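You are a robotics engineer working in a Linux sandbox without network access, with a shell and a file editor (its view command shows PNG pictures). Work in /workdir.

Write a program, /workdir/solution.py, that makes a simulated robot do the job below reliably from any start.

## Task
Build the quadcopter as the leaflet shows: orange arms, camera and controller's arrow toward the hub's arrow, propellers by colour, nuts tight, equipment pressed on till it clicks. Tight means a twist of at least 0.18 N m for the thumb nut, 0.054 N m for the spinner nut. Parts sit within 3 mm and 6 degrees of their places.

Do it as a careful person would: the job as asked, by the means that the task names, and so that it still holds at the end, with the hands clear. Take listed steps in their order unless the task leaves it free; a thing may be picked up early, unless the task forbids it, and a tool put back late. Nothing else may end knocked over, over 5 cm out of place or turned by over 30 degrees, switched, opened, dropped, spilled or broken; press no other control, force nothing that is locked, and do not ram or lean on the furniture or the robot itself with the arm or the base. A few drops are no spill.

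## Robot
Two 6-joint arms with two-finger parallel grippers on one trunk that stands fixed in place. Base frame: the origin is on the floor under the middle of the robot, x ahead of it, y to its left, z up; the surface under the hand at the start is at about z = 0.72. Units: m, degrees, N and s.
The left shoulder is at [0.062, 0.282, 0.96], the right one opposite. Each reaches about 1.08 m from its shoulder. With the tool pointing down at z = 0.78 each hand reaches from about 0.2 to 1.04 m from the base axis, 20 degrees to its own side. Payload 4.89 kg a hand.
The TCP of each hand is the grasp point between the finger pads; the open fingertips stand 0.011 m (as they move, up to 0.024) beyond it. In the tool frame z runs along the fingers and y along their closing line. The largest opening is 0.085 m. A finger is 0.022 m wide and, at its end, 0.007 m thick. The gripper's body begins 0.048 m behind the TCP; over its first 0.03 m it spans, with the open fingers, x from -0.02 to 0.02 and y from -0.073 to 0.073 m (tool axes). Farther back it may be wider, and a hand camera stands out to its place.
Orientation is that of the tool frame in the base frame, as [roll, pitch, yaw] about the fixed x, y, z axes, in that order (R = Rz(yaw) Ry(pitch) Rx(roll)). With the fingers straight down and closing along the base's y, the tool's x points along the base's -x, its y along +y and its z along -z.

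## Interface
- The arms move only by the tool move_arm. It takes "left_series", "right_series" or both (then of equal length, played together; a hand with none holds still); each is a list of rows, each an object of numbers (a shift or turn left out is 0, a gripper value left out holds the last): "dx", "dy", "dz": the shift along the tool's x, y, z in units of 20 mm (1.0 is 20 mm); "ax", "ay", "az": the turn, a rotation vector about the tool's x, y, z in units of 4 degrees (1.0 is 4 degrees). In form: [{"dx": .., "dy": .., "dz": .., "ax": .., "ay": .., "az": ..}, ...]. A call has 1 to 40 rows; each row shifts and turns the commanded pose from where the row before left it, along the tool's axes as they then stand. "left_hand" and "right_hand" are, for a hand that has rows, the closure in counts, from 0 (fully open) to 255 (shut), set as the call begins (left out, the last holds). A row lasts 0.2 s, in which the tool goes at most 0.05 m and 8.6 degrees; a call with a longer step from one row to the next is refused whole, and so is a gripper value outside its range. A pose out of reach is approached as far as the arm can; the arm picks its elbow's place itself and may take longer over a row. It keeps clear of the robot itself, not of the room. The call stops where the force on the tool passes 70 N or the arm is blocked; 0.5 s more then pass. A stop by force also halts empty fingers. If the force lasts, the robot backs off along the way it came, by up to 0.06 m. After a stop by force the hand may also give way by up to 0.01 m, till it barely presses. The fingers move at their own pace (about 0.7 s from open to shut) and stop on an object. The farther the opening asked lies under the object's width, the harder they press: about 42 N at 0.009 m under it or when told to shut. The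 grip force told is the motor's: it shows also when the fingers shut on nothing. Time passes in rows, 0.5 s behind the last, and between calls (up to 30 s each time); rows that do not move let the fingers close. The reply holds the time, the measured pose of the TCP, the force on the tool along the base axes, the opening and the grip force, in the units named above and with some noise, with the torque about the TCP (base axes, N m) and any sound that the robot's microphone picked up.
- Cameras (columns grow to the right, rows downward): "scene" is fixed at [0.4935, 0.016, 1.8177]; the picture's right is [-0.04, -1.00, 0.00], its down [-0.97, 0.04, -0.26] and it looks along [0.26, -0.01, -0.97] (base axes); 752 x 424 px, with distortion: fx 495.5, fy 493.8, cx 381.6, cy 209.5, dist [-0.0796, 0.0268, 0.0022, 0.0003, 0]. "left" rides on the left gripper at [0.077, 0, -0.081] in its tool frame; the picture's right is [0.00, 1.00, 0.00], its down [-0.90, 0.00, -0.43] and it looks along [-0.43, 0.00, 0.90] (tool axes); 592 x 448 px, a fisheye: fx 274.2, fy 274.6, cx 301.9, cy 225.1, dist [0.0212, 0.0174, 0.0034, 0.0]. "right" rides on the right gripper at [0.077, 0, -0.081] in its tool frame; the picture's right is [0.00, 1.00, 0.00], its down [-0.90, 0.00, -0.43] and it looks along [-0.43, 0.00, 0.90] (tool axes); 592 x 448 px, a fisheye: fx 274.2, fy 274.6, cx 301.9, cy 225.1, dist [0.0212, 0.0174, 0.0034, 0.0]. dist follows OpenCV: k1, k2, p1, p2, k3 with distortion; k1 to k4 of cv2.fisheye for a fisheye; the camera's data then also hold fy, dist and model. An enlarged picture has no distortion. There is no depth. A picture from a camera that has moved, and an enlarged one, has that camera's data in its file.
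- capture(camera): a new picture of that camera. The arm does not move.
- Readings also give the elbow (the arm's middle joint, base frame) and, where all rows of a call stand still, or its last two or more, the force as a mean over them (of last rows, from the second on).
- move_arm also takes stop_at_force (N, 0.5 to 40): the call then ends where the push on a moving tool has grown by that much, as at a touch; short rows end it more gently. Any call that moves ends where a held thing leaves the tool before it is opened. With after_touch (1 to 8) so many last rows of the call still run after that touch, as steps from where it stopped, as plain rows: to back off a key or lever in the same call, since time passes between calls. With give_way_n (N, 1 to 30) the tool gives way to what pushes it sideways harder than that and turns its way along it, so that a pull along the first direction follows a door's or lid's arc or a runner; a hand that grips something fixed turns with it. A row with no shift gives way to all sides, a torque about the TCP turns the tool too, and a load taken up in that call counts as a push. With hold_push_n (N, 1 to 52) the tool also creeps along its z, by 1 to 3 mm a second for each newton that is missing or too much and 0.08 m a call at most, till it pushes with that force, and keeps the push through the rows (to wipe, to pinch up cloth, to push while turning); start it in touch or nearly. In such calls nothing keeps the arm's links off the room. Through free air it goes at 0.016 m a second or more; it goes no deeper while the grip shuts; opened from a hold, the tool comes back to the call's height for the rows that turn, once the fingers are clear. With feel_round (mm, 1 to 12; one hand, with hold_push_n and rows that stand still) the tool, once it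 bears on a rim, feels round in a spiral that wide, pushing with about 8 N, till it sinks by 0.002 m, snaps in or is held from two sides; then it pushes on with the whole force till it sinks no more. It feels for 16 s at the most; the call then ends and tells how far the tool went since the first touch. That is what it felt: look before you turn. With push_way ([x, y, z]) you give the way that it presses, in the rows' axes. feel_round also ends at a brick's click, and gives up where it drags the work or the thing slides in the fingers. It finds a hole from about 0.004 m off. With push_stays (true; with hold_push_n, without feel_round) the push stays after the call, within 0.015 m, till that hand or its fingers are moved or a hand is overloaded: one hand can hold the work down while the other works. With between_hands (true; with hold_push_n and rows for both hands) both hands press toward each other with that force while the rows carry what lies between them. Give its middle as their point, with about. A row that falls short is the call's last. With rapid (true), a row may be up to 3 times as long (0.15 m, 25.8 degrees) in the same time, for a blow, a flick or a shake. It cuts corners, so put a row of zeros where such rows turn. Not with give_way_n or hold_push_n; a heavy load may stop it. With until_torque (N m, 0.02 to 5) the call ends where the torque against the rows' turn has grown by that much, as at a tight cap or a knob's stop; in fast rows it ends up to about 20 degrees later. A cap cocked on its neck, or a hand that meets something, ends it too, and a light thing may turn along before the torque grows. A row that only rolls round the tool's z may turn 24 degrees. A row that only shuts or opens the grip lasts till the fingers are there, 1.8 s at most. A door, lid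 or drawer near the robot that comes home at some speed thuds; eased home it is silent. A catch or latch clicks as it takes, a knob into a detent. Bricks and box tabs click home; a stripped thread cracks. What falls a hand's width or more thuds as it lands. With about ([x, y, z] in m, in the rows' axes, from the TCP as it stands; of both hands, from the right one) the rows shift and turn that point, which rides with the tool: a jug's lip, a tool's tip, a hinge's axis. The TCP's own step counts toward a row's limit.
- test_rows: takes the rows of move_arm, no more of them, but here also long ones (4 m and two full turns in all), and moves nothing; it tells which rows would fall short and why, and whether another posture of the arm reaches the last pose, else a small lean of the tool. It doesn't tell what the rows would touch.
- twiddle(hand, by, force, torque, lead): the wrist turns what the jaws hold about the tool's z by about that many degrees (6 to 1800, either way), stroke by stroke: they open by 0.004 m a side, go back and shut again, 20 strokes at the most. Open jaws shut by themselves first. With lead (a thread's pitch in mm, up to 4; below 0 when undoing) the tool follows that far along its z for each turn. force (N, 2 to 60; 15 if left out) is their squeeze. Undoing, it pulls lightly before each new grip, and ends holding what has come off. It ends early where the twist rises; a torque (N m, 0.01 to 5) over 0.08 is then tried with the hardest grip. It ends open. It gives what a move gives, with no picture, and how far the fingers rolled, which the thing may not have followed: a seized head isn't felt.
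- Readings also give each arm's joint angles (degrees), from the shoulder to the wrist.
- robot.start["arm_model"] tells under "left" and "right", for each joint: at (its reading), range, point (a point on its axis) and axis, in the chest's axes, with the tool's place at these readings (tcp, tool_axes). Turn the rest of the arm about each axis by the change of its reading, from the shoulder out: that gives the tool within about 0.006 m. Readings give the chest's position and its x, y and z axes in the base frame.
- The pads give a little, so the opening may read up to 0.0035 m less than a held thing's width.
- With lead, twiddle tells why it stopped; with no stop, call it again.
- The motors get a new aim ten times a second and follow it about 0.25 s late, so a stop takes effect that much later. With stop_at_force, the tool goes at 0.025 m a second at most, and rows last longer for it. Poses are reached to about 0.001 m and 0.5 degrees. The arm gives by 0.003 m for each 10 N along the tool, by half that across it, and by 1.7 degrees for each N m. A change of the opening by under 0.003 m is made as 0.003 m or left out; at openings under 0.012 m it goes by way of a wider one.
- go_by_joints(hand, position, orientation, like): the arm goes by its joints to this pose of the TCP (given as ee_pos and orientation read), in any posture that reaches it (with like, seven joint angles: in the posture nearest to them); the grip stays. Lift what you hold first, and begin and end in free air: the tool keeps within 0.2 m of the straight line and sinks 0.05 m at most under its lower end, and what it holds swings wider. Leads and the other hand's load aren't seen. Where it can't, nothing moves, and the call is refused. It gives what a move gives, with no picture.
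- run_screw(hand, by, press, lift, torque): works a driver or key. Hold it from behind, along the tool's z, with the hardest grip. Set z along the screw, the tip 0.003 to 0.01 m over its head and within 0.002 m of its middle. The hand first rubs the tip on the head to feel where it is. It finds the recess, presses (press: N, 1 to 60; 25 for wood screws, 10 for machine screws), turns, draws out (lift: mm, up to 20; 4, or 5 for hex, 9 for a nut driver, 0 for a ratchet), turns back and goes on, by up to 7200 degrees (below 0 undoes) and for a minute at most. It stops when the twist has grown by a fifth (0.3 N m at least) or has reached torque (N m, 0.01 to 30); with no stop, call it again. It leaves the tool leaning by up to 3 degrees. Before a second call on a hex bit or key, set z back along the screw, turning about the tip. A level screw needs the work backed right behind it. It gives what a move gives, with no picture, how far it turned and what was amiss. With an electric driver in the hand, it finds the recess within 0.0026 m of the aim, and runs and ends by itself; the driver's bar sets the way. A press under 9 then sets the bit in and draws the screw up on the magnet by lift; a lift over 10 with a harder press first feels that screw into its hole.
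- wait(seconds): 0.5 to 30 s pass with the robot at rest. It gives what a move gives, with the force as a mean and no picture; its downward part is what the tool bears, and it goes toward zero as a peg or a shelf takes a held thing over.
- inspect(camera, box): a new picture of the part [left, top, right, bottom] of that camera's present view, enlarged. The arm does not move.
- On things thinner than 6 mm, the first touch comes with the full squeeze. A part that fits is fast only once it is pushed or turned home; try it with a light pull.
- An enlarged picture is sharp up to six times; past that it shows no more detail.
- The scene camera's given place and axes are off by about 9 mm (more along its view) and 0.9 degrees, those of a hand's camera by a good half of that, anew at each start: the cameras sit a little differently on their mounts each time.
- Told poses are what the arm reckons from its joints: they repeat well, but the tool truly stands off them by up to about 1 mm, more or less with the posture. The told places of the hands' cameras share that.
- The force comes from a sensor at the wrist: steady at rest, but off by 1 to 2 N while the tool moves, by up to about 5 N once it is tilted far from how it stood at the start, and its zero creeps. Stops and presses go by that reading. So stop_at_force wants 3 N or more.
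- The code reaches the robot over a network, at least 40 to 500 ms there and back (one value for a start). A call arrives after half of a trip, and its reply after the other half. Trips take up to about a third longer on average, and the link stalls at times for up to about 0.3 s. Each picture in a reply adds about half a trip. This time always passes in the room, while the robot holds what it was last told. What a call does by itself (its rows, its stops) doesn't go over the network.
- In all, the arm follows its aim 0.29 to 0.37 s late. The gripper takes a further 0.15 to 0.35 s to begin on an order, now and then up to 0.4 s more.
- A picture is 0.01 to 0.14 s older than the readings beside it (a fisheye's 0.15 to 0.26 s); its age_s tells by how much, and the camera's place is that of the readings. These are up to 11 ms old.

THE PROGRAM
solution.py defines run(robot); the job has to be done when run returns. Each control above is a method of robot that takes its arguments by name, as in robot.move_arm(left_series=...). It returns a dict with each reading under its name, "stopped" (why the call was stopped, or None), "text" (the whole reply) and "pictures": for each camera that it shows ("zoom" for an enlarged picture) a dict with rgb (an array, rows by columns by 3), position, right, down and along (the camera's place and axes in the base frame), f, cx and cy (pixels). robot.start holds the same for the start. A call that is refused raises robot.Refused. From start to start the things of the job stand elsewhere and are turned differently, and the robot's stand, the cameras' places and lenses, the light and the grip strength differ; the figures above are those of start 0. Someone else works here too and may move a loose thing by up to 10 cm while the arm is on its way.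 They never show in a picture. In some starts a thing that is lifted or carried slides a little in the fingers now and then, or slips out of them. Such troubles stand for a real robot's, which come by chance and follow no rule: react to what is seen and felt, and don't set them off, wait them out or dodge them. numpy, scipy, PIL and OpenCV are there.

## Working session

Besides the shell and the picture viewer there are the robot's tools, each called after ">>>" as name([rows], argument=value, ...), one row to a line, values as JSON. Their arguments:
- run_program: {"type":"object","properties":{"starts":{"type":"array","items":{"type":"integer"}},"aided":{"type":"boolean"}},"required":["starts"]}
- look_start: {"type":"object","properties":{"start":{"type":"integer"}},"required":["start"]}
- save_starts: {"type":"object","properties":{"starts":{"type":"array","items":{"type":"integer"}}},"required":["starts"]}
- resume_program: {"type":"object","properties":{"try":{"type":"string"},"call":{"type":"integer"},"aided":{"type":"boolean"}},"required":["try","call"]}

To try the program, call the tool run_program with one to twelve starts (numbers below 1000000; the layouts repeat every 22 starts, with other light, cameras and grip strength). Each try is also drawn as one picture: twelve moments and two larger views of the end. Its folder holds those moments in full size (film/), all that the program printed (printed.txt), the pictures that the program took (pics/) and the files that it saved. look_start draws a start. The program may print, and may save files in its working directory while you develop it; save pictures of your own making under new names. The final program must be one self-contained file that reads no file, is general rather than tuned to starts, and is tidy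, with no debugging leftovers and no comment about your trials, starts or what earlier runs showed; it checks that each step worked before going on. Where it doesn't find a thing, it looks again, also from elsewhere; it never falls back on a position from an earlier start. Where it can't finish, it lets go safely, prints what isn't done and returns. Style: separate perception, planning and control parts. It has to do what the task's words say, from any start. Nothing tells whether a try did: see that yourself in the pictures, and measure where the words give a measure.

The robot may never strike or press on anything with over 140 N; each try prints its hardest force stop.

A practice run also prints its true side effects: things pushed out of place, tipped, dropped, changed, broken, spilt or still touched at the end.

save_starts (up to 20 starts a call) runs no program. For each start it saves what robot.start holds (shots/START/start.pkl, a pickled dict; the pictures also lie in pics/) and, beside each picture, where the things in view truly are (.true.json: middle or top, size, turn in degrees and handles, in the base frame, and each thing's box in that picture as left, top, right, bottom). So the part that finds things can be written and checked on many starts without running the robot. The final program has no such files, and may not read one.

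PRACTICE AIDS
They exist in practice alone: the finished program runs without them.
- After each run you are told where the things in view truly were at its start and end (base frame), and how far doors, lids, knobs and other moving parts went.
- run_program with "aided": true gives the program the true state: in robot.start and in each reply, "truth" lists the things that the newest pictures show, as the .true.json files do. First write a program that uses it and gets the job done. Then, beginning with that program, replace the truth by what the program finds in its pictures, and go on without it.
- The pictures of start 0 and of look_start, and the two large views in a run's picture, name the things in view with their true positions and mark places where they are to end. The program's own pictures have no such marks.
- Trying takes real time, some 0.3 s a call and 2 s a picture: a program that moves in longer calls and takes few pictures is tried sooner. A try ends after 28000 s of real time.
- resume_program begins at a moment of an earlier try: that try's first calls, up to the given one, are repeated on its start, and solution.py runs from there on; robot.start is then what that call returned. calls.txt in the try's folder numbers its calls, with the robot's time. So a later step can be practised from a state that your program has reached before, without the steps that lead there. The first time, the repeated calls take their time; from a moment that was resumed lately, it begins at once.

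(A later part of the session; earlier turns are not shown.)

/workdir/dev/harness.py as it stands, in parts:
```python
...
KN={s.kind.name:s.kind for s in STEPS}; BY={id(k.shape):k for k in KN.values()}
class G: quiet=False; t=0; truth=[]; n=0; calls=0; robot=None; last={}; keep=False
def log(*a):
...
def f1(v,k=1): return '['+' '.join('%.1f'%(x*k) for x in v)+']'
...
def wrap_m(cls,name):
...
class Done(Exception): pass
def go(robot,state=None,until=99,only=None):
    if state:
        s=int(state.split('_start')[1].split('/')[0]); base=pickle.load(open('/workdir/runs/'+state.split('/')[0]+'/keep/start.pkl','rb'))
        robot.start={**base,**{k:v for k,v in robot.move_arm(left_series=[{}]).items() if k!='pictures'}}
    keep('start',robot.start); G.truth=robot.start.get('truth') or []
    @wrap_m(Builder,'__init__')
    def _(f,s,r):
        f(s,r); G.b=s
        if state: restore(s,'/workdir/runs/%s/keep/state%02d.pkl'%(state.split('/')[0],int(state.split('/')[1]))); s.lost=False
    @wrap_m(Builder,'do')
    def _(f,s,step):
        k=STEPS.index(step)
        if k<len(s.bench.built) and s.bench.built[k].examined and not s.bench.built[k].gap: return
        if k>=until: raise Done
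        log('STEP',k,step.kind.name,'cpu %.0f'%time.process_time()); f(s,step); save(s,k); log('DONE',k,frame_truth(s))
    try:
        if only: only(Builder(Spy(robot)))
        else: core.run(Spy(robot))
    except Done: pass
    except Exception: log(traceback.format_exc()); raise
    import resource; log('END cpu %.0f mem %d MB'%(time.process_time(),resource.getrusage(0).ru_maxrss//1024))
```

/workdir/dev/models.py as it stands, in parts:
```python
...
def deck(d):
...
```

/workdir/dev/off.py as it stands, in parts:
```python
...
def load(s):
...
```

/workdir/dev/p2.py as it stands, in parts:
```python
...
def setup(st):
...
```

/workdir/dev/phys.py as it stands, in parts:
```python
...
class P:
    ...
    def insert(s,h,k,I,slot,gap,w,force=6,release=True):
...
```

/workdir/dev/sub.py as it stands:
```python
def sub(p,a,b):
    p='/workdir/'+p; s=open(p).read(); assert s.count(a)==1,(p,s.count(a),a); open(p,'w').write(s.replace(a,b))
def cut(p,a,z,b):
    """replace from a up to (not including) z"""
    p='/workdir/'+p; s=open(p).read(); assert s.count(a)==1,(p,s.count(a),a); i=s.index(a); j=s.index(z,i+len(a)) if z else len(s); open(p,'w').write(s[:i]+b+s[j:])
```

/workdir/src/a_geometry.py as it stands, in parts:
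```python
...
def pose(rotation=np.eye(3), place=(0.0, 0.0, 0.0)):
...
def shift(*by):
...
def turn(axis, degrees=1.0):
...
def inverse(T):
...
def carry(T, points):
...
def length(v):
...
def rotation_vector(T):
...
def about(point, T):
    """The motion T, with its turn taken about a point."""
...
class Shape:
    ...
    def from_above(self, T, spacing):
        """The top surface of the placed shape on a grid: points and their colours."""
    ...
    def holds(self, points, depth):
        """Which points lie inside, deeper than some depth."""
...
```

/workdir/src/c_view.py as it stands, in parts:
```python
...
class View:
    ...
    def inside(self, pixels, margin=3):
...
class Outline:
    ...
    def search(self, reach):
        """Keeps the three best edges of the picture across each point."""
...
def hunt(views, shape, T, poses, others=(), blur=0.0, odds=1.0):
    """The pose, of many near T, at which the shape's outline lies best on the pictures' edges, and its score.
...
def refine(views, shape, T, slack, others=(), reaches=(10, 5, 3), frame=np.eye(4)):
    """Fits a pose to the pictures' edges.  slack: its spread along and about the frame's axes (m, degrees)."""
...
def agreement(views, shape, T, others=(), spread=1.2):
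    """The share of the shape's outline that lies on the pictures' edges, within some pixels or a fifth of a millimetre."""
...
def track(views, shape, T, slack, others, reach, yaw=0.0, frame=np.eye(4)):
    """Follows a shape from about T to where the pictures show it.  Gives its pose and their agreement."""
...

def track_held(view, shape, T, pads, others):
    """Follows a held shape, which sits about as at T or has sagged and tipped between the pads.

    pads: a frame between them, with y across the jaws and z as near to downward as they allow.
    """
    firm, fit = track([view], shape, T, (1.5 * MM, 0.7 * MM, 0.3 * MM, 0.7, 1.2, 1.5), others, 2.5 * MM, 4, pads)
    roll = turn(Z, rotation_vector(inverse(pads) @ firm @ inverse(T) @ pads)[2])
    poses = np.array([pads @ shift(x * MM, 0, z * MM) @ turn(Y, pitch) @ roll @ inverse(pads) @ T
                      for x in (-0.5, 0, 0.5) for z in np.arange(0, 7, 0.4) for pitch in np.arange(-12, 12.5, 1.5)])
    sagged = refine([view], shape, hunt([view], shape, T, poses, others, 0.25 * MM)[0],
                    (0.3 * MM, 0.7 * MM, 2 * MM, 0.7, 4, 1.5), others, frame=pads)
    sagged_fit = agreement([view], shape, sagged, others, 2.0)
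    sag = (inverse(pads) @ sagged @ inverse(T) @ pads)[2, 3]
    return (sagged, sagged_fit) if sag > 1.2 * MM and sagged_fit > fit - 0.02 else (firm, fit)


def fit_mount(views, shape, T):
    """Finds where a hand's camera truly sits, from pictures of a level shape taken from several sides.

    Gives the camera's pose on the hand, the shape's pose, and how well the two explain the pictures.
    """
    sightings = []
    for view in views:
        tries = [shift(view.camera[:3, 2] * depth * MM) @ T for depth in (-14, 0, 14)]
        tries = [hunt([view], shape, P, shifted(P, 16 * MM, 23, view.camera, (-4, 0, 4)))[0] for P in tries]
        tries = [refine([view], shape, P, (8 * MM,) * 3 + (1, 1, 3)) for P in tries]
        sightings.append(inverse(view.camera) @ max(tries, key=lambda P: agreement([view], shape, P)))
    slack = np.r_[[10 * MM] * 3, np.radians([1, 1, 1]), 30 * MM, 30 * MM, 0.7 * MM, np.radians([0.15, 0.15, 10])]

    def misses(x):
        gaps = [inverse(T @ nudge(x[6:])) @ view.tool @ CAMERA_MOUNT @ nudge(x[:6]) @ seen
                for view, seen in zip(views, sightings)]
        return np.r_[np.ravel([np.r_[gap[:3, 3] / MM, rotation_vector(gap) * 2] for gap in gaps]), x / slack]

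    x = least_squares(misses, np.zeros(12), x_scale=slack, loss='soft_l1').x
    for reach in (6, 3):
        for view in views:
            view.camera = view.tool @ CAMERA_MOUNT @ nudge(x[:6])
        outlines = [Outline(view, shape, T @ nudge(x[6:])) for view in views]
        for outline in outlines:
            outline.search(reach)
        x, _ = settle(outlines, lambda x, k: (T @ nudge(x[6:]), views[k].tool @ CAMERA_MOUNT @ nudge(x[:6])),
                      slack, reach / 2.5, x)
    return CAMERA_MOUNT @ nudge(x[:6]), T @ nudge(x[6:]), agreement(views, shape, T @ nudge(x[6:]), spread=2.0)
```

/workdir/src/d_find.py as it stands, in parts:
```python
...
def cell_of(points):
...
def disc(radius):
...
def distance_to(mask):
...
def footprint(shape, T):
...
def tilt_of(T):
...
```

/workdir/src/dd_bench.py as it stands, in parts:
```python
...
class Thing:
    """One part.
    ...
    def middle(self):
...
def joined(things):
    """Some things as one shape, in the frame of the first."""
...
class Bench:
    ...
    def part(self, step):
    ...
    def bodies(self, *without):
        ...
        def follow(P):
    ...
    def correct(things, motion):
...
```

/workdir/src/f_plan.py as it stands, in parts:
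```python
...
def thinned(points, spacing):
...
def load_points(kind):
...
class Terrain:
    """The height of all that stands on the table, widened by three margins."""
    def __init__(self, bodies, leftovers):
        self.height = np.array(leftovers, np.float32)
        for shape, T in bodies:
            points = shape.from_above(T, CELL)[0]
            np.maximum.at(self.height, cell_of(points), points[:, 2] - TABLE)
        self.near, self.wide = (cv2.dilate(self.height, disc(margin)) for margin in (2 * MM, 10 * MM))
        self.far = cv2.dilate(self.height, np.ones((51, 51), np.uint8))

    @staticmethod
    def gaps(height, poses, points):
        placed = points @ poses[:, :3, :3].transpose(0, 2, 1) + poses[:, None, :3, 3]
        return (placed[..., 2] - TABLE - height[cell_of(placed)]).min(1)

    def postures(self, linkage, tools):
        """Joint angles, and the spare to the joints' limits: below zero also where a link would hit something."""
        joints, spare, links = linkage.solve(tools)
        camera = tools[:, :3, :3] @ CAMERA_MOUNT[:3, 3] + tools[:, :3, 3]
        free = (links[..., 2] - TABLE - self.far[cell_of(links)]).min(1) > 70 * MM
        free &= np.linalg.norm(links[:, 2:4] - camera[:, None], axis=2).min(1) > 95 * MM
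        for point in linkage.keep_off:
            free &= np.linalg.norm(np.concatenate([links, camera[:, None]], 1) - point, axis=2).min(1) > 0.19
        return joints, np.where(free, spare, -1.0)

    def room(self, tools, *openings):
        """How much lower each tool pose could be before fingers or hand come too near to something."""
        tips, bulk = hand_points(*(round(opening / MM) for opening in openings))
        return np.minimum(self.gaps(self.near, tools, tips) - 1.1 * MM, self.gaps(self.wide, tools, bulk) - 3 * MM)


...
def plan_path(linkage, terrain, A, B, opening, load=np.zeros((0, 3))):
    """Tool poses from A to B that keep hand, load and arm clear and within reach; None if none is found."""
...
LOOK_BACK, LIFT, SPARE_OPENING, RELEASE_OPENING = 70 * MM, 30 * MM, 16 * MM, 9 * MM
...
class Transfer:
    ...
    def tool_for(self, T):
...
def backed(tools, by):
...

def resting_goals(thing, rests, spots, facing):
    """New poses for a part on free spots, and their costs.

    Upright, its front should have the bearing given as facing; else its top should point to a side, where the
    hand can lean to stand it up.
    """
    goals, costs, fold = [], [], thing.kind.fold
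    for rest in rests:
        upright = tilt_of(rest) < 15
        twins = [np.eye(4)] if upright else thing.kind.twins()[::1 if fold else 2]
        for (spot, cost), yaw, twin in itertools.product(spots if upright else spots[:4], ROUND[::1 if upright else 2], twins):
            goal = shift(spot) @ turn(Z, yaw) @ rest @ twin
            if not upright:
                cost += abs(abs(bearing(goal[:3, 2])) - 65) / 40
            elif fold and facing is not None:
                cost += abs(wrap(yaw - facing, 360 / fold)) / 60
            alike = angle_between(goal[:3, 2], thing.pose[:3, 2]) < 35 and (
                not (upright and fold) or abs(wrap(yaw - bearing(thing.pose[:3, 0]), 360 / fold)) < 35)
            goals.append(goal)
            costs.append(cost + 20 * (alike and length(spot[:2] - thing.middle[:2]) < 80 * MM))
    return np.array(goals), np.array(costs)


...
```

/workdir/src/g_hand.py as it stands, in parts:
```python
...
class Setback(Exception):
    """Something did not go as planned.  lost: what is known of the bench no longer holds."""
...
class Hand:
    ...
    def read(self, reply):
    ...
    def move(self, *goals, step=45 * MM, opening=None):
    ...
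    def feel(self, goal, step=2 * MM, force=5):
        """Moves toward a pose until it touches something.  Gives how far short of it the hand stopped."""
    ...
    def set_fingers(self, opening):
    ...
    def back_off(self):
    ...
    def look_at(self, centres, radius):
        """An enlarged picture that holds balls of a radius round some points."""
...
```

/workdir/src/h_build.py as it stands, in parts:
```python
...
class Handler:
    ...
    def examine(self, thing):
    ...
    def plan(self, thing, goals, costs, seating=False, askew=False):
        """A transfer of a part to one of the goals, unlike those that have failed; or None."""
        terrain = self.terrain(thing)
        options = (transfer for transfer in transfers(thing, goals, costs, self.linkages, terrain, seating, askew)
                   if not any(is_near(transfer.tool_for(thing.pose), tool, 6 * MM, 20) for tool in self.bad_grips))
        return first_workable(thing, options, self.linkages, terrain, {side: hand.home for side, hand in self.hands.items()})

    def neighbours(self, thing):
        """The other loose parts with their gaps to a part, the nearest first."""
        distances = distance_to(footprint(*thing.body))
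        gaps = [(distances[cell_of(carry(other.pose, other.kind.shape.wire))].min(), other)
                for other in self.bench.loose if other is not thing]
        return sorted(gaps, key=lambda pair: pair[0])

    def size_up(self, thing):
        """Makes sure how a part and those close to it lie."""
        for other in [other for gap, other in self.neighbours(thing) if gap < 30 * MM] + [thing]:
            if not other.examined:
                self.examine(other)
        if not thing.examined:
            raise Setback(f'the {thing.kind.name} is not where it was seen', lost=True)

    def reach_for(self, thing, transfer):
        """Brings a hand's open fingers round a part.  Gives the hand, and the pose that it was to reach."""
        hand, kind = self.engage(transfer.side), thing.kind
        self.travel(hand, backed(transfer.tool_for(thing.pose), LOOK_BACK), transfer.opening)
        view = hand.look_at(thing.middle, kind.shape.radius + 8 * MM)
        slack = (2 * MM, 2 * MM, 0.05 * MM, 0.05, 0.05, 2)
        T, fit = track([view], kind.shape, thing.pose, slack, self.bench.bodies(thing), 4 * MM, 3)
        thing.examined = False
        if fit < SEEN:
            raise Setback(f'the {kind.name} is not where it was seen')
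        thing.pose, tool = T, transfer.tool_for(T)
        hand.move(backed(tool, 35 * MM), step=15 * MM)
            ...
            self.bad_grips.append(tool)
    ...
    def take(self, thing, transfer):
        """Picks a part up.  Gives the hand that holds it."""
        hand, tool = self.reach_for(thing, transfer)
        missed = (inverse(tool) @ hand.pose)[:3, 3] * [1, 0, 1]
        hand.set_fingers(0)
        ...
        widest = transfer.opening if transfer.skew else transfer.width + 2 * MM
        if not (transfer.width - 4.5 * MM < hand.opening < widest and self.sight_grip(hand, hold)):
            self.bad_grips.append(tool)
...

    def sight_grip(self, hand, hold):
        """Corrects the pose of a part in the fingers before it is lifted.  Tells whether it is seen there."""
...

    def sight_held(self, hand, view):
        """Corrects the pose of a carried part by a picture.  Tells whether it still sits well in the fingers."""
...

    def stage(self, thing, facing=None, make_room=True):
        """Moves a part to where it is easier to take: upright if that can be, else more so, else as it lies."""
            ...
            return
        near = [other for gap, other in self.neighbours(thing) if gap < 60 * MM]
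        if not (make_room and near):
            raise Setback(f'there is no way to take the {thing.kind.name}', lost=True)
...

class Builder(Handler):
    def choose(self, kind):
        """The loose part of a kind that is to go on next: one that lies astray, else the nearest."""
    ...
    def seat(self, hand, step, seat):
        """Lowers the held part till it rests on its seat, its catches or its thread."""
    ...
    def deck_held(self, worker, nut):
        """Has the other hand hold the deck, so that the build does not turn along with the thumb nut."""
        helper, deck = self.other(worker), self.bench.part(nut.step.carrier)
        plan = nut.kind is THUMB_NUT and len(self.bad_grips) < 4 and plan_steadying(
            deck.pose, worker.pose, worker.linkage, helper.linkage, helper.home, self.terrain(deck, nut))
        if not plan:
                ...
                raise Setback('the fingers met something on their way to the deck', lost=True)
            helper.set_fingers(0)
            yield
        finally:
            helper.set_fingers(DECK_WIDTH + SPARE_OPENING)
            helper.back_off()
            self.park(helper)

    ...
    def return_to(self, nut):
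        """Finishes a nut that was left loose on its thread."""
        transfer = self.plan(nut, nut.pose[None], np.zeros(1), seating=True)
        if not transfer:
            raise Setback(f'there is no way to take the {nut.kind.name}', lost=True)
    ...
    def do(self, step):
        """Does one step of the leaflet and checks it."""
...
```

```bash
cd /workdir; cat > /tmp/e4.py <<'EOF'
import sys; sys.path.insert(0,'dev')
from sub import *
p='src/h_build.py'
sub(p,"""            helper.set_fingers(0)
            yield
""","""            helper.set_fingers(0)
            back = about(deck.pose[:3, 3], turn(Z, PIN_PLAY))
            helper.move(back @ helper.pose, step=2 * MM)
            self.bench.correct([deck], back)
            yield
""")
sub(p,'''        """Has the other hand hold the deck, so that the build does not turn along with the thumb nut."""''','''        """Has the other hand hold the deck, so that the build does not turn along with the thumb nut.

        The nut drags the hub to the end of its play between the arms; the hand turns it back to the middle.
        """''')
sub(p,"class Builder(Handler):","PIN_PLAY = 2.5\n\n\nclass Builder(Handler):")
EOF
python3 /tmp/e4.py; grep -B4 -A9 "SETBACK" runs/021_start8/log.txt | cut -c1-170; grep -B4 -A9 "SETBACK" runs/021_start18/log.txt | cut -c1-170;  grep -B5 -A4 "SETBACK" runs/021_start0/log.txt | cut -c1-170
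```

```text
 256  820    identify battery #72 q0.65 at [618.3 -363.0 720.0] moved [0.8 0.6 -0.0] tr [0.3 -0.0 0.0] y0 t0/0 cpu2
 256  820   TAKE battery right [0.0 0.0 6.0] lean 0/0 skew 0 open 46 to [608.9 36.3 753.3] t0
 258  827    reach_for battery #73 q0.67 [0.1 -0.1 0.0] [-0.0 -0.0 -0.0] tr [0.4 -0.2 0.0] y0 t0/0
 261  834    shut 0.0 F [-0.2 -0.2 0.0]
 263  838 SETBACK the fingers did not close on the battery as they should False
 263  838 STEP 8 battery cpu 82
 267  845    identify battery #74 q0.03 at [640.8 -366.4 735.0] moved [15.9 -12.1 4.2] tr [-35.7 31.8 4.2] y26 t89/0 cpu3
 267  845    locate battery #75 q0.32 at [672.7 -386.0 747.4] tr [6.4 15.3 7.7] y90 t142/0 cpu2
 267  845    identify battery #76 q0.72 at [670.0 -407.5 720.0] moved [-6.4 -15.8 -7.7] tr [0.0 -0.5 0.0] y-0 t0/0 cpu1
 267  845   TAKE battery right [0.0 0.0 6.0] lean 0/0 skew 0 open 46 to [608.9 36.3 753.3] t0
 269  856    reach_for battery #77 q0.66 [0.1 -0.0 0.0] [0.0 0.0 0.1] tr [0.1 -0.5 0.0] y-0 t0/0
 272  863    shut 30.0 F [-0.5 -0.2 -0.1]
 273  863    sight_grip battery #78 q0.69 [0.1 0.0 0.1] [0.2 -0.1 -0.2] tr [0.1 -0.5 0.2] y0 t0/0
 276  871    held #79 q0.70 [-0.0 -0.0 0.0] [0.1 -0.1 0.0] tr [0.2 -0.3 0.6] y0 t0/0 
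 357 1000   TAKE canopy right [0.7 -0.0 9.3] lean 45/45 skew -38 open 85 to [720.0 70.0 720.0] t0
 359 1010    reach_for canopy #100 q0.49 [0.9 0.8 -0.0] [-0.0 0.0 0.2] tr [0.7 0.7 0.1] y1 t0/0
 362 1017    shut 44.0 F [-2.1 -0.5 1.5]
 363 1017    sight_grip canopy #101 q0.15 [2.6 -2.3 -0.2] [0.1 -0.6 3.9] tr [-21.5 -14.0 -0.2] y3 t1/0
 365 1022 SETBACK the fingers did not close on the canopy as they should False
 365 1022 STEP 10 canopy cpu 119
 369 1030    identify canopy #102 q0.13 at [1103.1 -562.8 720.0] moved [16.4 8.4 0.0] tr [-9.9 2.2 0.1] y21 t0/0 cpu1
 369 1030    locate canopy #103 q0.78 at [1112.5 -565.5 719.9] tr [-0.6 -0.4 -0.0] y0 t0/0 cpu2
 369 1030    identify canopy #104 q0.76 at [1112.4 -565.3 720.0] moved [-0.0 0.0 0.1] tr [-0.6 -0.3 0.1] y0 t0/0 cpu1
 369 1030   TAKE canopy right [-0.0 0.0 10.0] lean 45/45 skew -28 open 77 to [720.0 70.0 720.0] t0
 371 1042    reach_for canopy #105 q0.50 [1.2 0.3 -0.0] [-0.0 0.0 0.0] tr [0.6 -0.1 0.1] y0 t0/0
 374 1048    shut 44.3 F [-0.7 -1.0 3.6]
 375 1048    sight_grip canopy #106 q0.45 [0.7 -0.7 0.0] [0.2 0.0 -2.0] tr [-0.6 -1.0 1.4] y-1 t0/1
 378 1057    held #107 q0.53 [-0.1 0.0 2.0] [-0.2 2.8 -0.1] tr [0.3 0.3 -1.4] y-1 t3/1 SLID
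 201  506    reach_for topdeck #53 q0.76 [-0.0 -0.6 0.0] [-0.0 0.0 -0.0] tr [0.5 -0.3 0.2] y-0 t0/0
 204  513    shut 48.4 F [0.3 0.1 1.0]
 205  513    sight_grip topdeck #54 q0.70 [-0.2 0.7 -0.7] [-0.4 0.3 0.5] tr [0.7 -0.2 0.3] y0 t0/0
 208  521    held #55 q0.34 [1.2 0.0 0.3] [0.3 0.1 -0.3] tr [0.4 1.0 7.5] y1 t0/5 
 208  521    sight_anchors build #56 q0.73 [0.6 -0.7 0.1] [0.0 0.0 -0.0] 
 208  521 SETBACK the top deck sits badly in the fingers False
 208  521 STEP 5 top deck cpu 71
 212  529    held #57 q0.33 [0.0 0.0 0.0] [-0.2 0.0 1.7] tr [1.7 1.4 8.2] y-1 t0/5 
 215  539    lower from [-1.6 1.3 10.3] to [-0.4 0.2 0.5] touch F [-0.7 1.2 2.2]
 221  551    identify top deck #58 q0.73 at [692.6 102.4 720.1] moved [-1.0 -1.6 0.1] tr [0.0 0.4 0.1] y-0 t0/0 cpu5
--
 589 1491    sight_grip whitepropeller #171 q0.72 [-0.1 0.0 0.0] [-0.1 -0.1 -0.2] tr [0.9 0.6 -0.4] y-0 t0/0
 592 1497    held #172 q0.62 [-0.1 0.1 0.1] [0.1 0.1 -0.0] tr [1.1 0.1 -0.3] y0 t0/0 
 592 1497    sight_anchors blackarm #173 q0.73 [-0.2 0.5 0.0] [-0.0 -0.0 1.4] tr [0.4 -0.3 0.0] y-1 t0/0
 594 1500    held #174 q0.24 [1.2 -1.8 0.0] [0.0 -0.3 -4.4] tr [-1.0 0.1 -1.5] y-2 t0/0 
 594 1500    sight_anchors blackarm #175 q0.67 [0.4 0.1 0.0] [-0.0 -0.0 -0.1] tr [0.7 -0.2 0.1] y-1 t0/0
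 594 1500 SETBACK the white propeller sits badly in the fingers False
 594 1500 STEP 15 white propeller cpu 150
 598 1507    held #176 q0.61 [-1.5 1.8 -0.2] [-0.2 -0.4 -2.4] tr [0.6 -0.4 -0.3] y-1 t1/0 
 601 1516    lower from [-1.2 0.2 9.1] to [0.2 -0.1 -0.8] touch F [0.6 0.4 1.0]
 607 1529    identify white propeller #177 q0.67 at [700.0 99.9 720.0] moved [0.0 -0.1 0.0] tr [1.0 -0.1 0.5] y0 t0/0 cpu1
```

```bash
cd /workdir; python3 dev/d.py 021_start0 s=430 172 174 176
```

```text
(no output)
```

View /workdir/v/m.png

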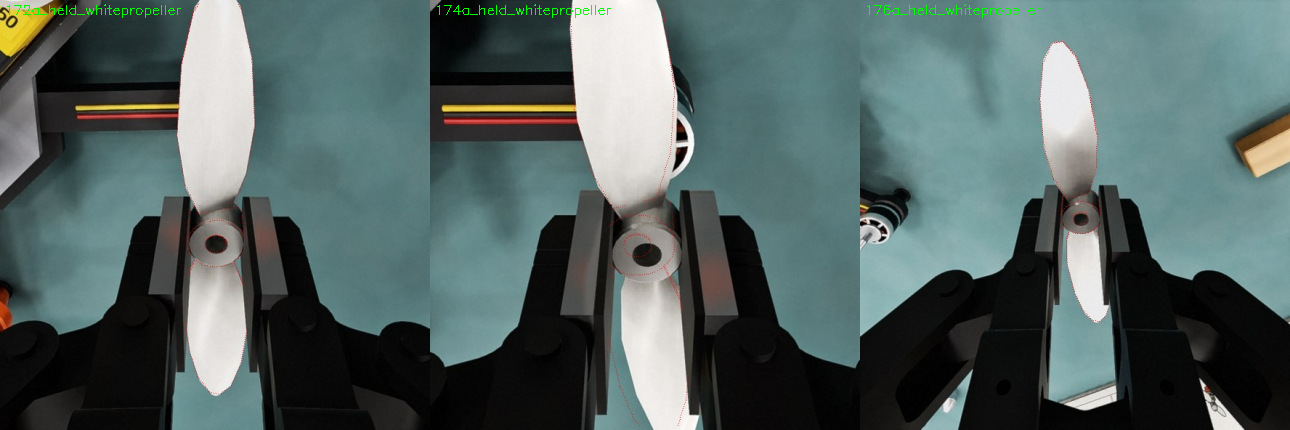

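```bash
cd /workdir; cat > /tmp/e5.py <<'EOF'
import sys; sys.path.insert(0,'dev')
from sub import *
v='src/c_view.py'
cut(v,"def track_held(","def fit_mount(",'''def track_held(view, shape, T, pads, others):
    """Follows a held shape, which sits about as at T or has turned, sagged and tipped between the pads.

    pads: a frame between them, with y across the jaws and z as near to downward as they allow.
    """
    def best_of(moves):
        return hunt([view], shape, T, pads @ np.array(moves) @ inverse(pads) @ T, others, max(0.25 * MM, shape.radius / 200))[0]

    turned = best_of([turn(Z, yaw) for yaw in sorted(range(-12, 13), key=abs)])
    firm, fit = track([view], shape, turned, (1.5 * MM, 0.7 * MM, 0.3 * MM, 0.7, 1.2, 1.5), others, 2.5 * MM, 2, pads)
    roll = turn(Z, rotation_vector(inverse(pads) @ firm @ inverse(T) @ pads)[2])
    tips = [turn(Y, pitch) @ roll for pitch in np.linspace(-12, 12, max(17, int(shape.radius / (2 * MM))))]
    sagged = best_of([shift(x * MM, 0, z * MM) @ tip for x in (-0.5, 0, 0.5) for z in np.arange(0, 7, 0.4) for tip in tips])
    sagged = refine([view], shape, sagged, (0.3 * MM, 0.7 * MM, 2 * MM, 0.7, 4, 1.5), others, frame=pads)
    sagged_fit = agreement([view], shape, sagged, others, 2.0)
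    sag = (inverse(pads) @ sagged @ inverse(T) @ pads)[2, 3]
    return (sagged, sagged_fit) if sagged_fit > fit + (-0.02 if sag > 1.2 * MM else 0.1) else (firm, fit)


''')
p='src/h_build.py'
sub(p,"self.sight_grip(hand, hold)):","self.sight_grip(hand, hold, abs(transfer.skew) * MM)):")
cut(p,"    def sight_grip(self","    def sight_held(",'''    def sight_grip(self, hand, hold, reach):
        """Corrects the pose of a part in the fingers before it is lifted.  Tells whether it is seen there.

        reach: how far the closing jaws may have pushed it along themselves.
        """
        shape, T, others = hold.thing.kind.shape, hand.pose @ hold.pose, self.bench.bodies(hold.thing)
        view, along = hand.look_at(carry(T, shape.middle), shape.radius + 8 * MM + reach / 2), np.cross(hand.pose[:3, 1], Z)
        T = hunt([view], shape, T, np.array([shift(d * along) @ T for d in np.arange(-reach, reach + MM, MM)]), others, MM)[0]
        T, fit = track([view], shape, T, (2 * MM, 2 * MM, 0.3 * MM, 0.7, 0.7, 2), others, 2.5 * MM, 4)
        hold.pose = inverse(hand.pose) @ T
        return fit > SEEN

''')
EOF
python3 /tmp/e5.py; python3 - <<'EOF'
import glob,re
for f in sorted(glob.glob('/workdir/runs/0[12][0189]_start*/log.txt')):
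    L=open(f).read().split('\n'); t0=None; n=0; out=[]
    for l in L:
        w=l.split()
        if len(w)<3: continue
        if 'TAKE' in l: n+=1; goal=re.search(r'to \[(.*?)\]',l).group(1).split()[2]
        if 'sight_grip' in l: t0=int(w[1])
        if 'slipped' in l: out.append('SLIP %s %ss%s'%(' '.join(w[4:-6]),int(w[1])-(t0 or 0),'*' if float(goal)>745 else ''))
        if 'SLID' in l: out.append('slid%d'%(int(w[1])-(t0 or 0)))
    print(f.split('/')[3],n,out)
EOF
```

```text
018_start0 19 ['SLIP hub 281s', 'SLIP hub 356s', 'SLIP black arm 554s']
018_start2 24 []
018_start3 25 ['SLIP battery 1015s']
018_start4 11 []
018_start5 15 []
019_start0 11 ['slid14']
019_start10 9 []
019_start4 8 []
019_start7 27 ['slid7']
019_start8 21 []
019_start9 21 []
020_start1 7 []
020_start12 29 []
020_start13 34 ['SLIP battery 6s', 'slid6']
020_start15 35 ['SLIP black arm 6s', 'SLIP orange arm 9s', 'slid7', 'slid9']
020_start18 20 ['SLIP hub 4s', 'SLIP hub 8s', 'SLIP thumb nut 4s*']
020_start5 37 ['slid21', 'SLIP thumb nut 2s*', 'SLIP camera 4s', 'slid6', 'SLIP controller 6s', 'SLIP white propeller 5s*']
021_start0 32 []
021_start1 31 []
021_start13 29 ['SLIP hub 6s', 'slid7', 'slid6']
021_start18 33 ['slid9', 'slid9', 'slid8']
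021_start8 28 []
021_start9 30 []
```

```bash
cd /workdir; cat > /tmp/e6.py <<'EOF'
import sys; sys.path.insert(0,'dev')
from sub import *
f='src/f_plan.py'
sub(f,"def resting_goals(",'''def is_roofed(thing, bodies):
    """Whether some bodies reach over a part, so that it cannot be lifted."""
    points, roof = thing.kind.shape.from_above(thing.pose, CELL)[0], Terrain(bodies, np.zeros(CELLS)).height
    return (points[:, 2] - TABLE + 2 * MM < cv2.erode(roof, disc(2 * MM))[cell_of(points)]).sum() > 2


def slides(built, stray, terrain, table):
    """Shifts along the table that take the build clear of a stray part, best first.  The terrain holds neither."""
    points = thinned(carry(built[0].pose, joined(built).wire), 6 * MM)
    heights, own = points[:, 2] - TABLE + MM, Terrain([stray.body], np.zeros(CELLS)).height
    to_stray, to_edge, found = distance_to(footprint(*stray.body)), distance_to(~table), []
    for way, far in itertools.product(ROUND, (0.05, 0.08, 0.11, 0.14)):
        by = carry(turn(Z, way), far * X)
        cells = cell_of(points + np.linspace(0.1, 1, 20)[:, None, None] * by)
        if (heights > terrain.near[cells]).all() and to_edge[cells][-1, heights < 5 * MM].min() > 20 * MM:
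            brushes = 3 * (heights < own[cells]).any(1).mean() + 2 * (heights < terrain.wide[cells]).any()
            remote = 4 * length(built[0].pose[:2, 3] + by[:2] - [0.6, 0]) + 4 * far
            found.append((brushes + remote + 80 * max(50 * MM - to_stray[cells][-1].min(), 0), by))
    return [by for _, by in sorted(found, key=lambda option: option[0])]


def resting_goals(''')
p='src/h_build.py'
sub(p,"""        terrain = self.terrain(thing)
        options = (transfer""","""        if not thing.step and is_roofed(thing, [part.body for part in self.bench.built]):
            return None
        terrain = self.terrain(thing)
        options = (transfer""")
sub(p,"    def neighbours(self, thing):",'''    def plan_grip(self, thing):
        """A way to take hold of a part of the build where it sits; or None."""
        return self.plan(thing, thing.pose[None], np.zeros(1), seating=True)

    def neighbours(self, thing):''')
sub(p,"        transfer = self.plan(nut, nut.pose[None], np.zeros(1), seating=True)\n","        transfer, nut.examined = self.plan_grip(nut), False\n")
sub(p,"        thing.examined = False\n        if fit < SEEN:","        if fit < SEEN:")
sub(p,"        hand, tool = self.reach_for(thing, transfer)\n","        thing.examined = False\n        hand, tool = self.reach_for(thing, transfer)\n")
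sub(p,"    def stage(self, thing, facing=None, make_room=True):",'''    def slide_build(self, stray):
        """Draws the build away from a part that has fallen too near to it.  Tells whether that can be done."""
        built, terrain = self.bench.built, self.terrain(*self.bench.built)
        handles = [thing for thing in built if thing.kind in (ORANGE_ARM, BLACK_ARM)] or built
        grips = [(handle, transfer) for handle in handles if (transfer := self.plan_grip(handle))]
        shifts = slides(built, stray, self.terrain(stray, *built), self.bench.table)
        for by, (handle, transfer) in itertools.product(shifts[:20], grips):
            tools = np.array([shift(share * by) @ transfer.tool_for(handle.pose) for share in np.linspace(0, 1, 15)])
            spare = terrain.postures(self.linkages[transfer.side], np.vstack([tools, backed(tools, LOOK_BACK)]))[1]
            if spare.min() > 1 and terrain.room(tools, transfer.opening).min() > 0:
                break
        else:
            return False
        stray.examined, self.lost = False, True
        hand = self.reach_for(handle, transfer)[0]
        hand.set_fingers(0)
        start = hand.pose
        hand.feel(shift(by) @ start, step=5 * MM, force=12)
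        moved = shift((hand.pose - start)[:3, 3] * [1, 1, 0])
        self.bench.correct(built, moved)
        hand.set_fingers(transfer.opening)
        hand.back_off()
        self.site, self.lost = moved @ self.site, False
        return True

    def stage(self, thing, facing=None, make_room=True):''')
sub(p,"""        near = [other for gap, other in self.neighbours(thing) if gap < 60 * MM]
""","""        if self.bench.built and self.gaps(thing, self.bench.built).min() < 50 * MM and self.slide_build(thing):
            return
        near = self.neighbours(thing, 60 * MM)
""")
cut(p,"    def neighbours(self, thing):","        if not thing.examined:\n            raise Setback(f'the {thing.kind.name} is not where it was seen', lost=True)",'''    @staticmethod
    def gaps(thing, others):
        """How far some parts are from a part, seen from above."""
        distances = distance_to(footprint(*thing.body))
        return np.array([distances[cell_of(carry(other.pose, other.kind.shape.wire))].min() for other in others])

    def neighbours(self, thing, reach):
        """The other loose parts within a reach of a part, the nearest first."""
        others = [other for other in self.bench.loose if other is not thing]
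        gaps = self.gaps(thing, others)
        return [others[k] for k in np.argsort(gaps) if gaps[k] < reach]

    def size_up(self, thing):
        """Makes sure how a part and those close to it lie."""
        for other in self.neighbours(thing, 30 * MM) + [thing]:
            if not other.examined:
                self.examine(other)
''')
h='dev/harness.py'
sub(h,"def go(robot,state=None,until=99,only=None):","""def add_drops(robot,share):
    seed=int(abs(robot.start['left_ee_pos'][0])*1e4+abs(robot.start['right_ee_pos'][2])*1e5)+share[1]; rng=np.random.default_rng(seed); tried=set()
    @wrap_m(Builder,'seat')
    def _(f,s,hand,step,seat):
        first=step not in tried; tried.add(step); u,d=rng.random(2)
        if not first or u>share[0](step): return f(s,hand,step,seat)
        goal=shift(0,0,step.kind.hover+LIFT)@s.bench.part(step.carrier).pose@seat@inverse(hand.hold.pose)
        path=plan_path(hand.linkage,s.terrain(hand.hold.thing),hand.pose,goal,hand.opening,carry(hand.hold.pose,load_points(step.kind)))
        if path is None: return f(s,hand,step,seat)
        r=np.linalg.norm((path@hand.hold.pose)[:,:2,3]-s.bench.built[0].pose[:2,3],axis=1); inside=np.nonzero(r<max(0.12,r[-1]+0.02))[0]; k=max(inside[int(d*len(inside))],2)
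        hand.follow(path[:k]); log('DROP',step.kind.name,'r %.0f'%(r[k-1]*1000),'z %.0f'%(((hand.pose@hand.hold.pose)[2,3]-TABLE)*1000)); w=hand.hold.width; hand.hold=None; hand.set_fingers(w+0.012); G.robot.wait(seconds=1)
        raise Setback('dropped',lost=True)
@wrap_m(Handler,'slide_build')
def _(f,s,stray):
    a=s.bench.built[0].pose[:3,3].copy(); t=time.process_time(); ok=f(s,stray); log('  SLIDE',stray.kind.name,ok,f1(s.bench.built[0].pose[:3,3]-a,1000),'cpu%.0f'%(time.process_time()-t)); return ok
def go(robot,state=None,until=99,only=None,drops=None):
    G.robot=robot
    if drops: add_drops(robot,drops)""")
EOF
python3 /tmp/e6.py; cat > dev/t5.py <<'EOF'
"""offline: strays on the table round the build"""
from p2 import *
import collections
rng=np.random.default_rng(1); st=int(sys.argv[1]); res=collections.Counter()
for trial in range(int(sys.argv[2])):
    k=int(rng.choice([1,3,5,6,7,8,9,10,11,12,15,16,19])); b=setup(st); B=b.bench
    d=pickle.load(open(f'/workdir/runs/021_start{st}/keep/state{k-1:02d}.pkl','rb')); th=lambda L:[Thing(KN[n],T,None if j is None else STEPS[j],*e) for n,T,j,*e in L]
    B.table=np.unpackbits(d['table']).reshape(CELLS)>0; B.leaflet,B.leftovers,B.built,B.loose,b.site=d['leaflet'],np.float32(d['left']),th(d['built']),th(d['loose']),d['site']
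    kind=STEPS[k].kind; t=b.choose(kind); J=joined(B.built)
    for _ in range(1000):
        rests=[r for r in kind.rests if tilt_of(r)<120 and (kind not in (CANOPY,DECK,GREEN_PROPELLER,WHITE_PROPELLER) or tilt_of(r)<15)]
        T=shift(*(B.built[0].pose[:2,3]+rng.uniform(-.11,.11,2)),TABLE)@turn(Z,rng.uniform(0,360))@rests[rng.integers(len(rests))]
        if not J.holds(carry(inverse(B.built[0].pose)@T,kind.shape.wire),-MM).any() and not kind.shape.holds(carry(inverse(T)@B.built[0].pose,J.wire),-MM).any(): break
    else: continue
    t.pose=T; n=[]; f=b.slide_build
    def sl(x):
        a=B.built[0].pose[:2,3].copy(); ok=f(x); n.append((B.built[0].pose[:2,3]-a).round(2).tolist() if ok else 'no'); return ok
    b.slide_build=sl; b.r.w=.018; t0=time.time()
    try: b.do(STEPS[k]); out='ok'
    except Setback as e: out=str(e)
    res[out,bool(n)]+=1; print(k,kind.name,'r%.0f t%.0f'%(1000*length(t.middle[:2]*0+carry(T,kind.shape.middle)[:2]-d['built'][0][1][:2,3]),tilt_of(T)),n,out,'takes',b.n,'%.0fs'%(time.time()-t0),flush=True)
print(res)
EOF
cd dev; (python3 t5.py 13 25 > /tmp/a.txt 2>&1 &) ; python3 t5.py 8 25; sleep 20; cat /tmp/a.txt
```

```text
9 controller r126 t90 [] ok takes 2 2s
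6 thumb nut r74 t0 [[0.08, -0.0]] ok takes 1 3s
11 mast r118 t83 [] ok takes 2 2s
15 white propeller r83 t0 [[0.14, -0.04]] ok takes 1 2s
7 camera r147 t45 [] ok takes 1 0s
6 thumb nut r89 t90 [[0.04, 0.07]] ok takes 2 4s
8 battery r105 t89 [] ok takes 2 2s
15 white propeller r95 t0 [[0.14, -0.04]] ok takes 1 2s
9 controller r111 t0 [[0.0, -0.08]] ok takes 1 2s
7 camera r119 t45 [] ok takes 2 1s
6 thumb nut r88 t90 [] ok takes 3 4s
12 green propeller r122 t0 [[0.14, -0.04]] ok takes 1 2s
11 mast r111 t83 [] ok takes 3 4s
19 spinner nut r92 t90 [[0.0, -0.14]] ok takes 2 7s
11 mast r97 t83 [] ok takes 2 2s
15 white propeller r79 t0 [[0.07, 0.12]] ok takes 1 2s
15 white propeller r82 t0 [[0.0, 0.14]] ok takes 1 2s
9 controller r77 t90 [[-0.02, 0.04]] there is no way to take the controller takes 1 11s
5 top deck r112 t0 [[-0.0, 0.14]] ok takes 1 3s
12 green propeller r64 t0 [[0.07, 0.12]] ok takes 1 2s
5 top deck r94 t0 [[-0.0, 0.14]] ok takes 1 3s
8 battery r142 t0 [] ok takes 2 2s
11 mast r123 t0 [] ok takes 1 1s
3 orange arm r95 t11 [[0.14, -0.04]] ok takes 1 2s
6 thumb nut r70 t90 [[0.05, 0.1]] ok takes 2 4s
Counter({('ok', True): 14, ('ok', False): 10, ('there is no way to take the controller', True): 1})
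9 controller r126 t90 [] ok takes 2 2s
6 thumb nut r74 t0 [[0.11, 0.03]] ok takes 1 16s
11 mast r118 t83 [] ok takes 2 2s
15 white propeller r50 t0 [[-0.01, 0.05], [0.03, -0.04], [-0.02, 0.04], [0.03, -0.04], [-0.03, 0.04]] there is no way to put the white propeller on takes 0 8s
7 camera r137 t90 [] ok takes 2 1s
8 battery r101 t0 [] ok takes 1 0s
10 canopy r121 t0 [] ok takes 2 4s
15 white propeller r50 t0 [[0.04, 0.14]] ok takes 1 2s
16 spinner nut r70 t0 [] ok takes 2 2s
19 spinner nut r77 t90 [] there is no way to put the spinner nut on takes 5 7s
15 white propeller r106 t0 [[0.0, 0.14]] ok takes 1 2s
8 battery r93 t0 [] ok takes 2 2s
3 orange arm r122 t11 [] ok takes 1 1s
16 spinner nut r106 t90 [] there is no way to put the spinner nut on takes 5 7s
6 thumb nut r56 t0 [[0.04, 0.14]] ok takes 1 3s
16 spinner nut r108 t90 [[0.03, 0.11]] ok takes 2 6s
7 camera r128 t45 [] ok takes 2 1s
12 green propeller r123 t0 [[-0.0, -0.08]] ok takes 1 2s
5 top deck r109 t0 [[0.05, 0.1]] ok takes 1 3s
5 top deck r113 t0 [[-0.0, 0.14]] ok takes 1 2s
5 top deck r102 t0 [[0.14, 0.04]] ok takes 1 3s
7 camera r84 t45 [] ok takes 2 1s
15 white propeller r102 t0 [[0.0, 0.14]] ok takes 1 2s
8 battery r104 t0 [[0.03, 0.11]] ok takes 1 2s
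11 mast r69 t0 [] ok takes 1 1s
Counter({('ok', False): 11, ('ok', True): 11, ('there is no way to put the spinner nut on', False): 2, ('there is no way to put the white propeller on', True): 1})
```

```bash
cd /workdir && wc -l src/*.py && cat solution.py && ls dev
```

```text
   239 src/a_geometry.py
   107 src/b_parts.py
   152 src/bb_kinds.py
   298 src/c_view.py
   354 src/d_find.py
    77 src/da_stray.py
   172 src/dd_bench.py
    74 src/e_linkage.py
   426 src/f_plan.py
   147 src/g_hand.py
   543 src/h_build.py
  2589 total
import sys; sys.path.insert(0,'/workdir/dev')
from harness import go
def run(robot): go(robot)
__pycache__
cal.pkl
cal16.pkl
core.py
d.py
fb.py
fit2.py
fit3.py
fit4.py
fitdims.py
found16.pkl
h1.py
h2.py
h3.py
h4.py
h5.py
harness.py
held.pkl
kin0.py
l1.py
l2.py
lib.py
lint.py
m1.py
m2.py
m3.py
m4.py
models.py
mont.py
off.py
p1.py
p2.py
p3.py
p4.py
p5.py
p6.py
p7.py
p8.py
phys.py
s1.py
s2.py
s3.py
sp1.py
sp2.py
sp3.py
st_arms.pkl
st_battery.pkl
st_batteryon.pkl
st_camera.pkl
st_cameraon.pkl
st_canopy.pkl
st_canopyon.pkl
st_controller.pkl
st_controlleron.pkl
st_deck.pkl
st_hub.pkl
st_maston.pkl
st_nut2on.pkl
st_nuton.pkl
st_props.pkl
st_thumbon.pkl
sub.py
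t1.py
t2.py
t3.py
t3.sh
t4.py
t5.py
t6.py
t7.py
t8.py
```

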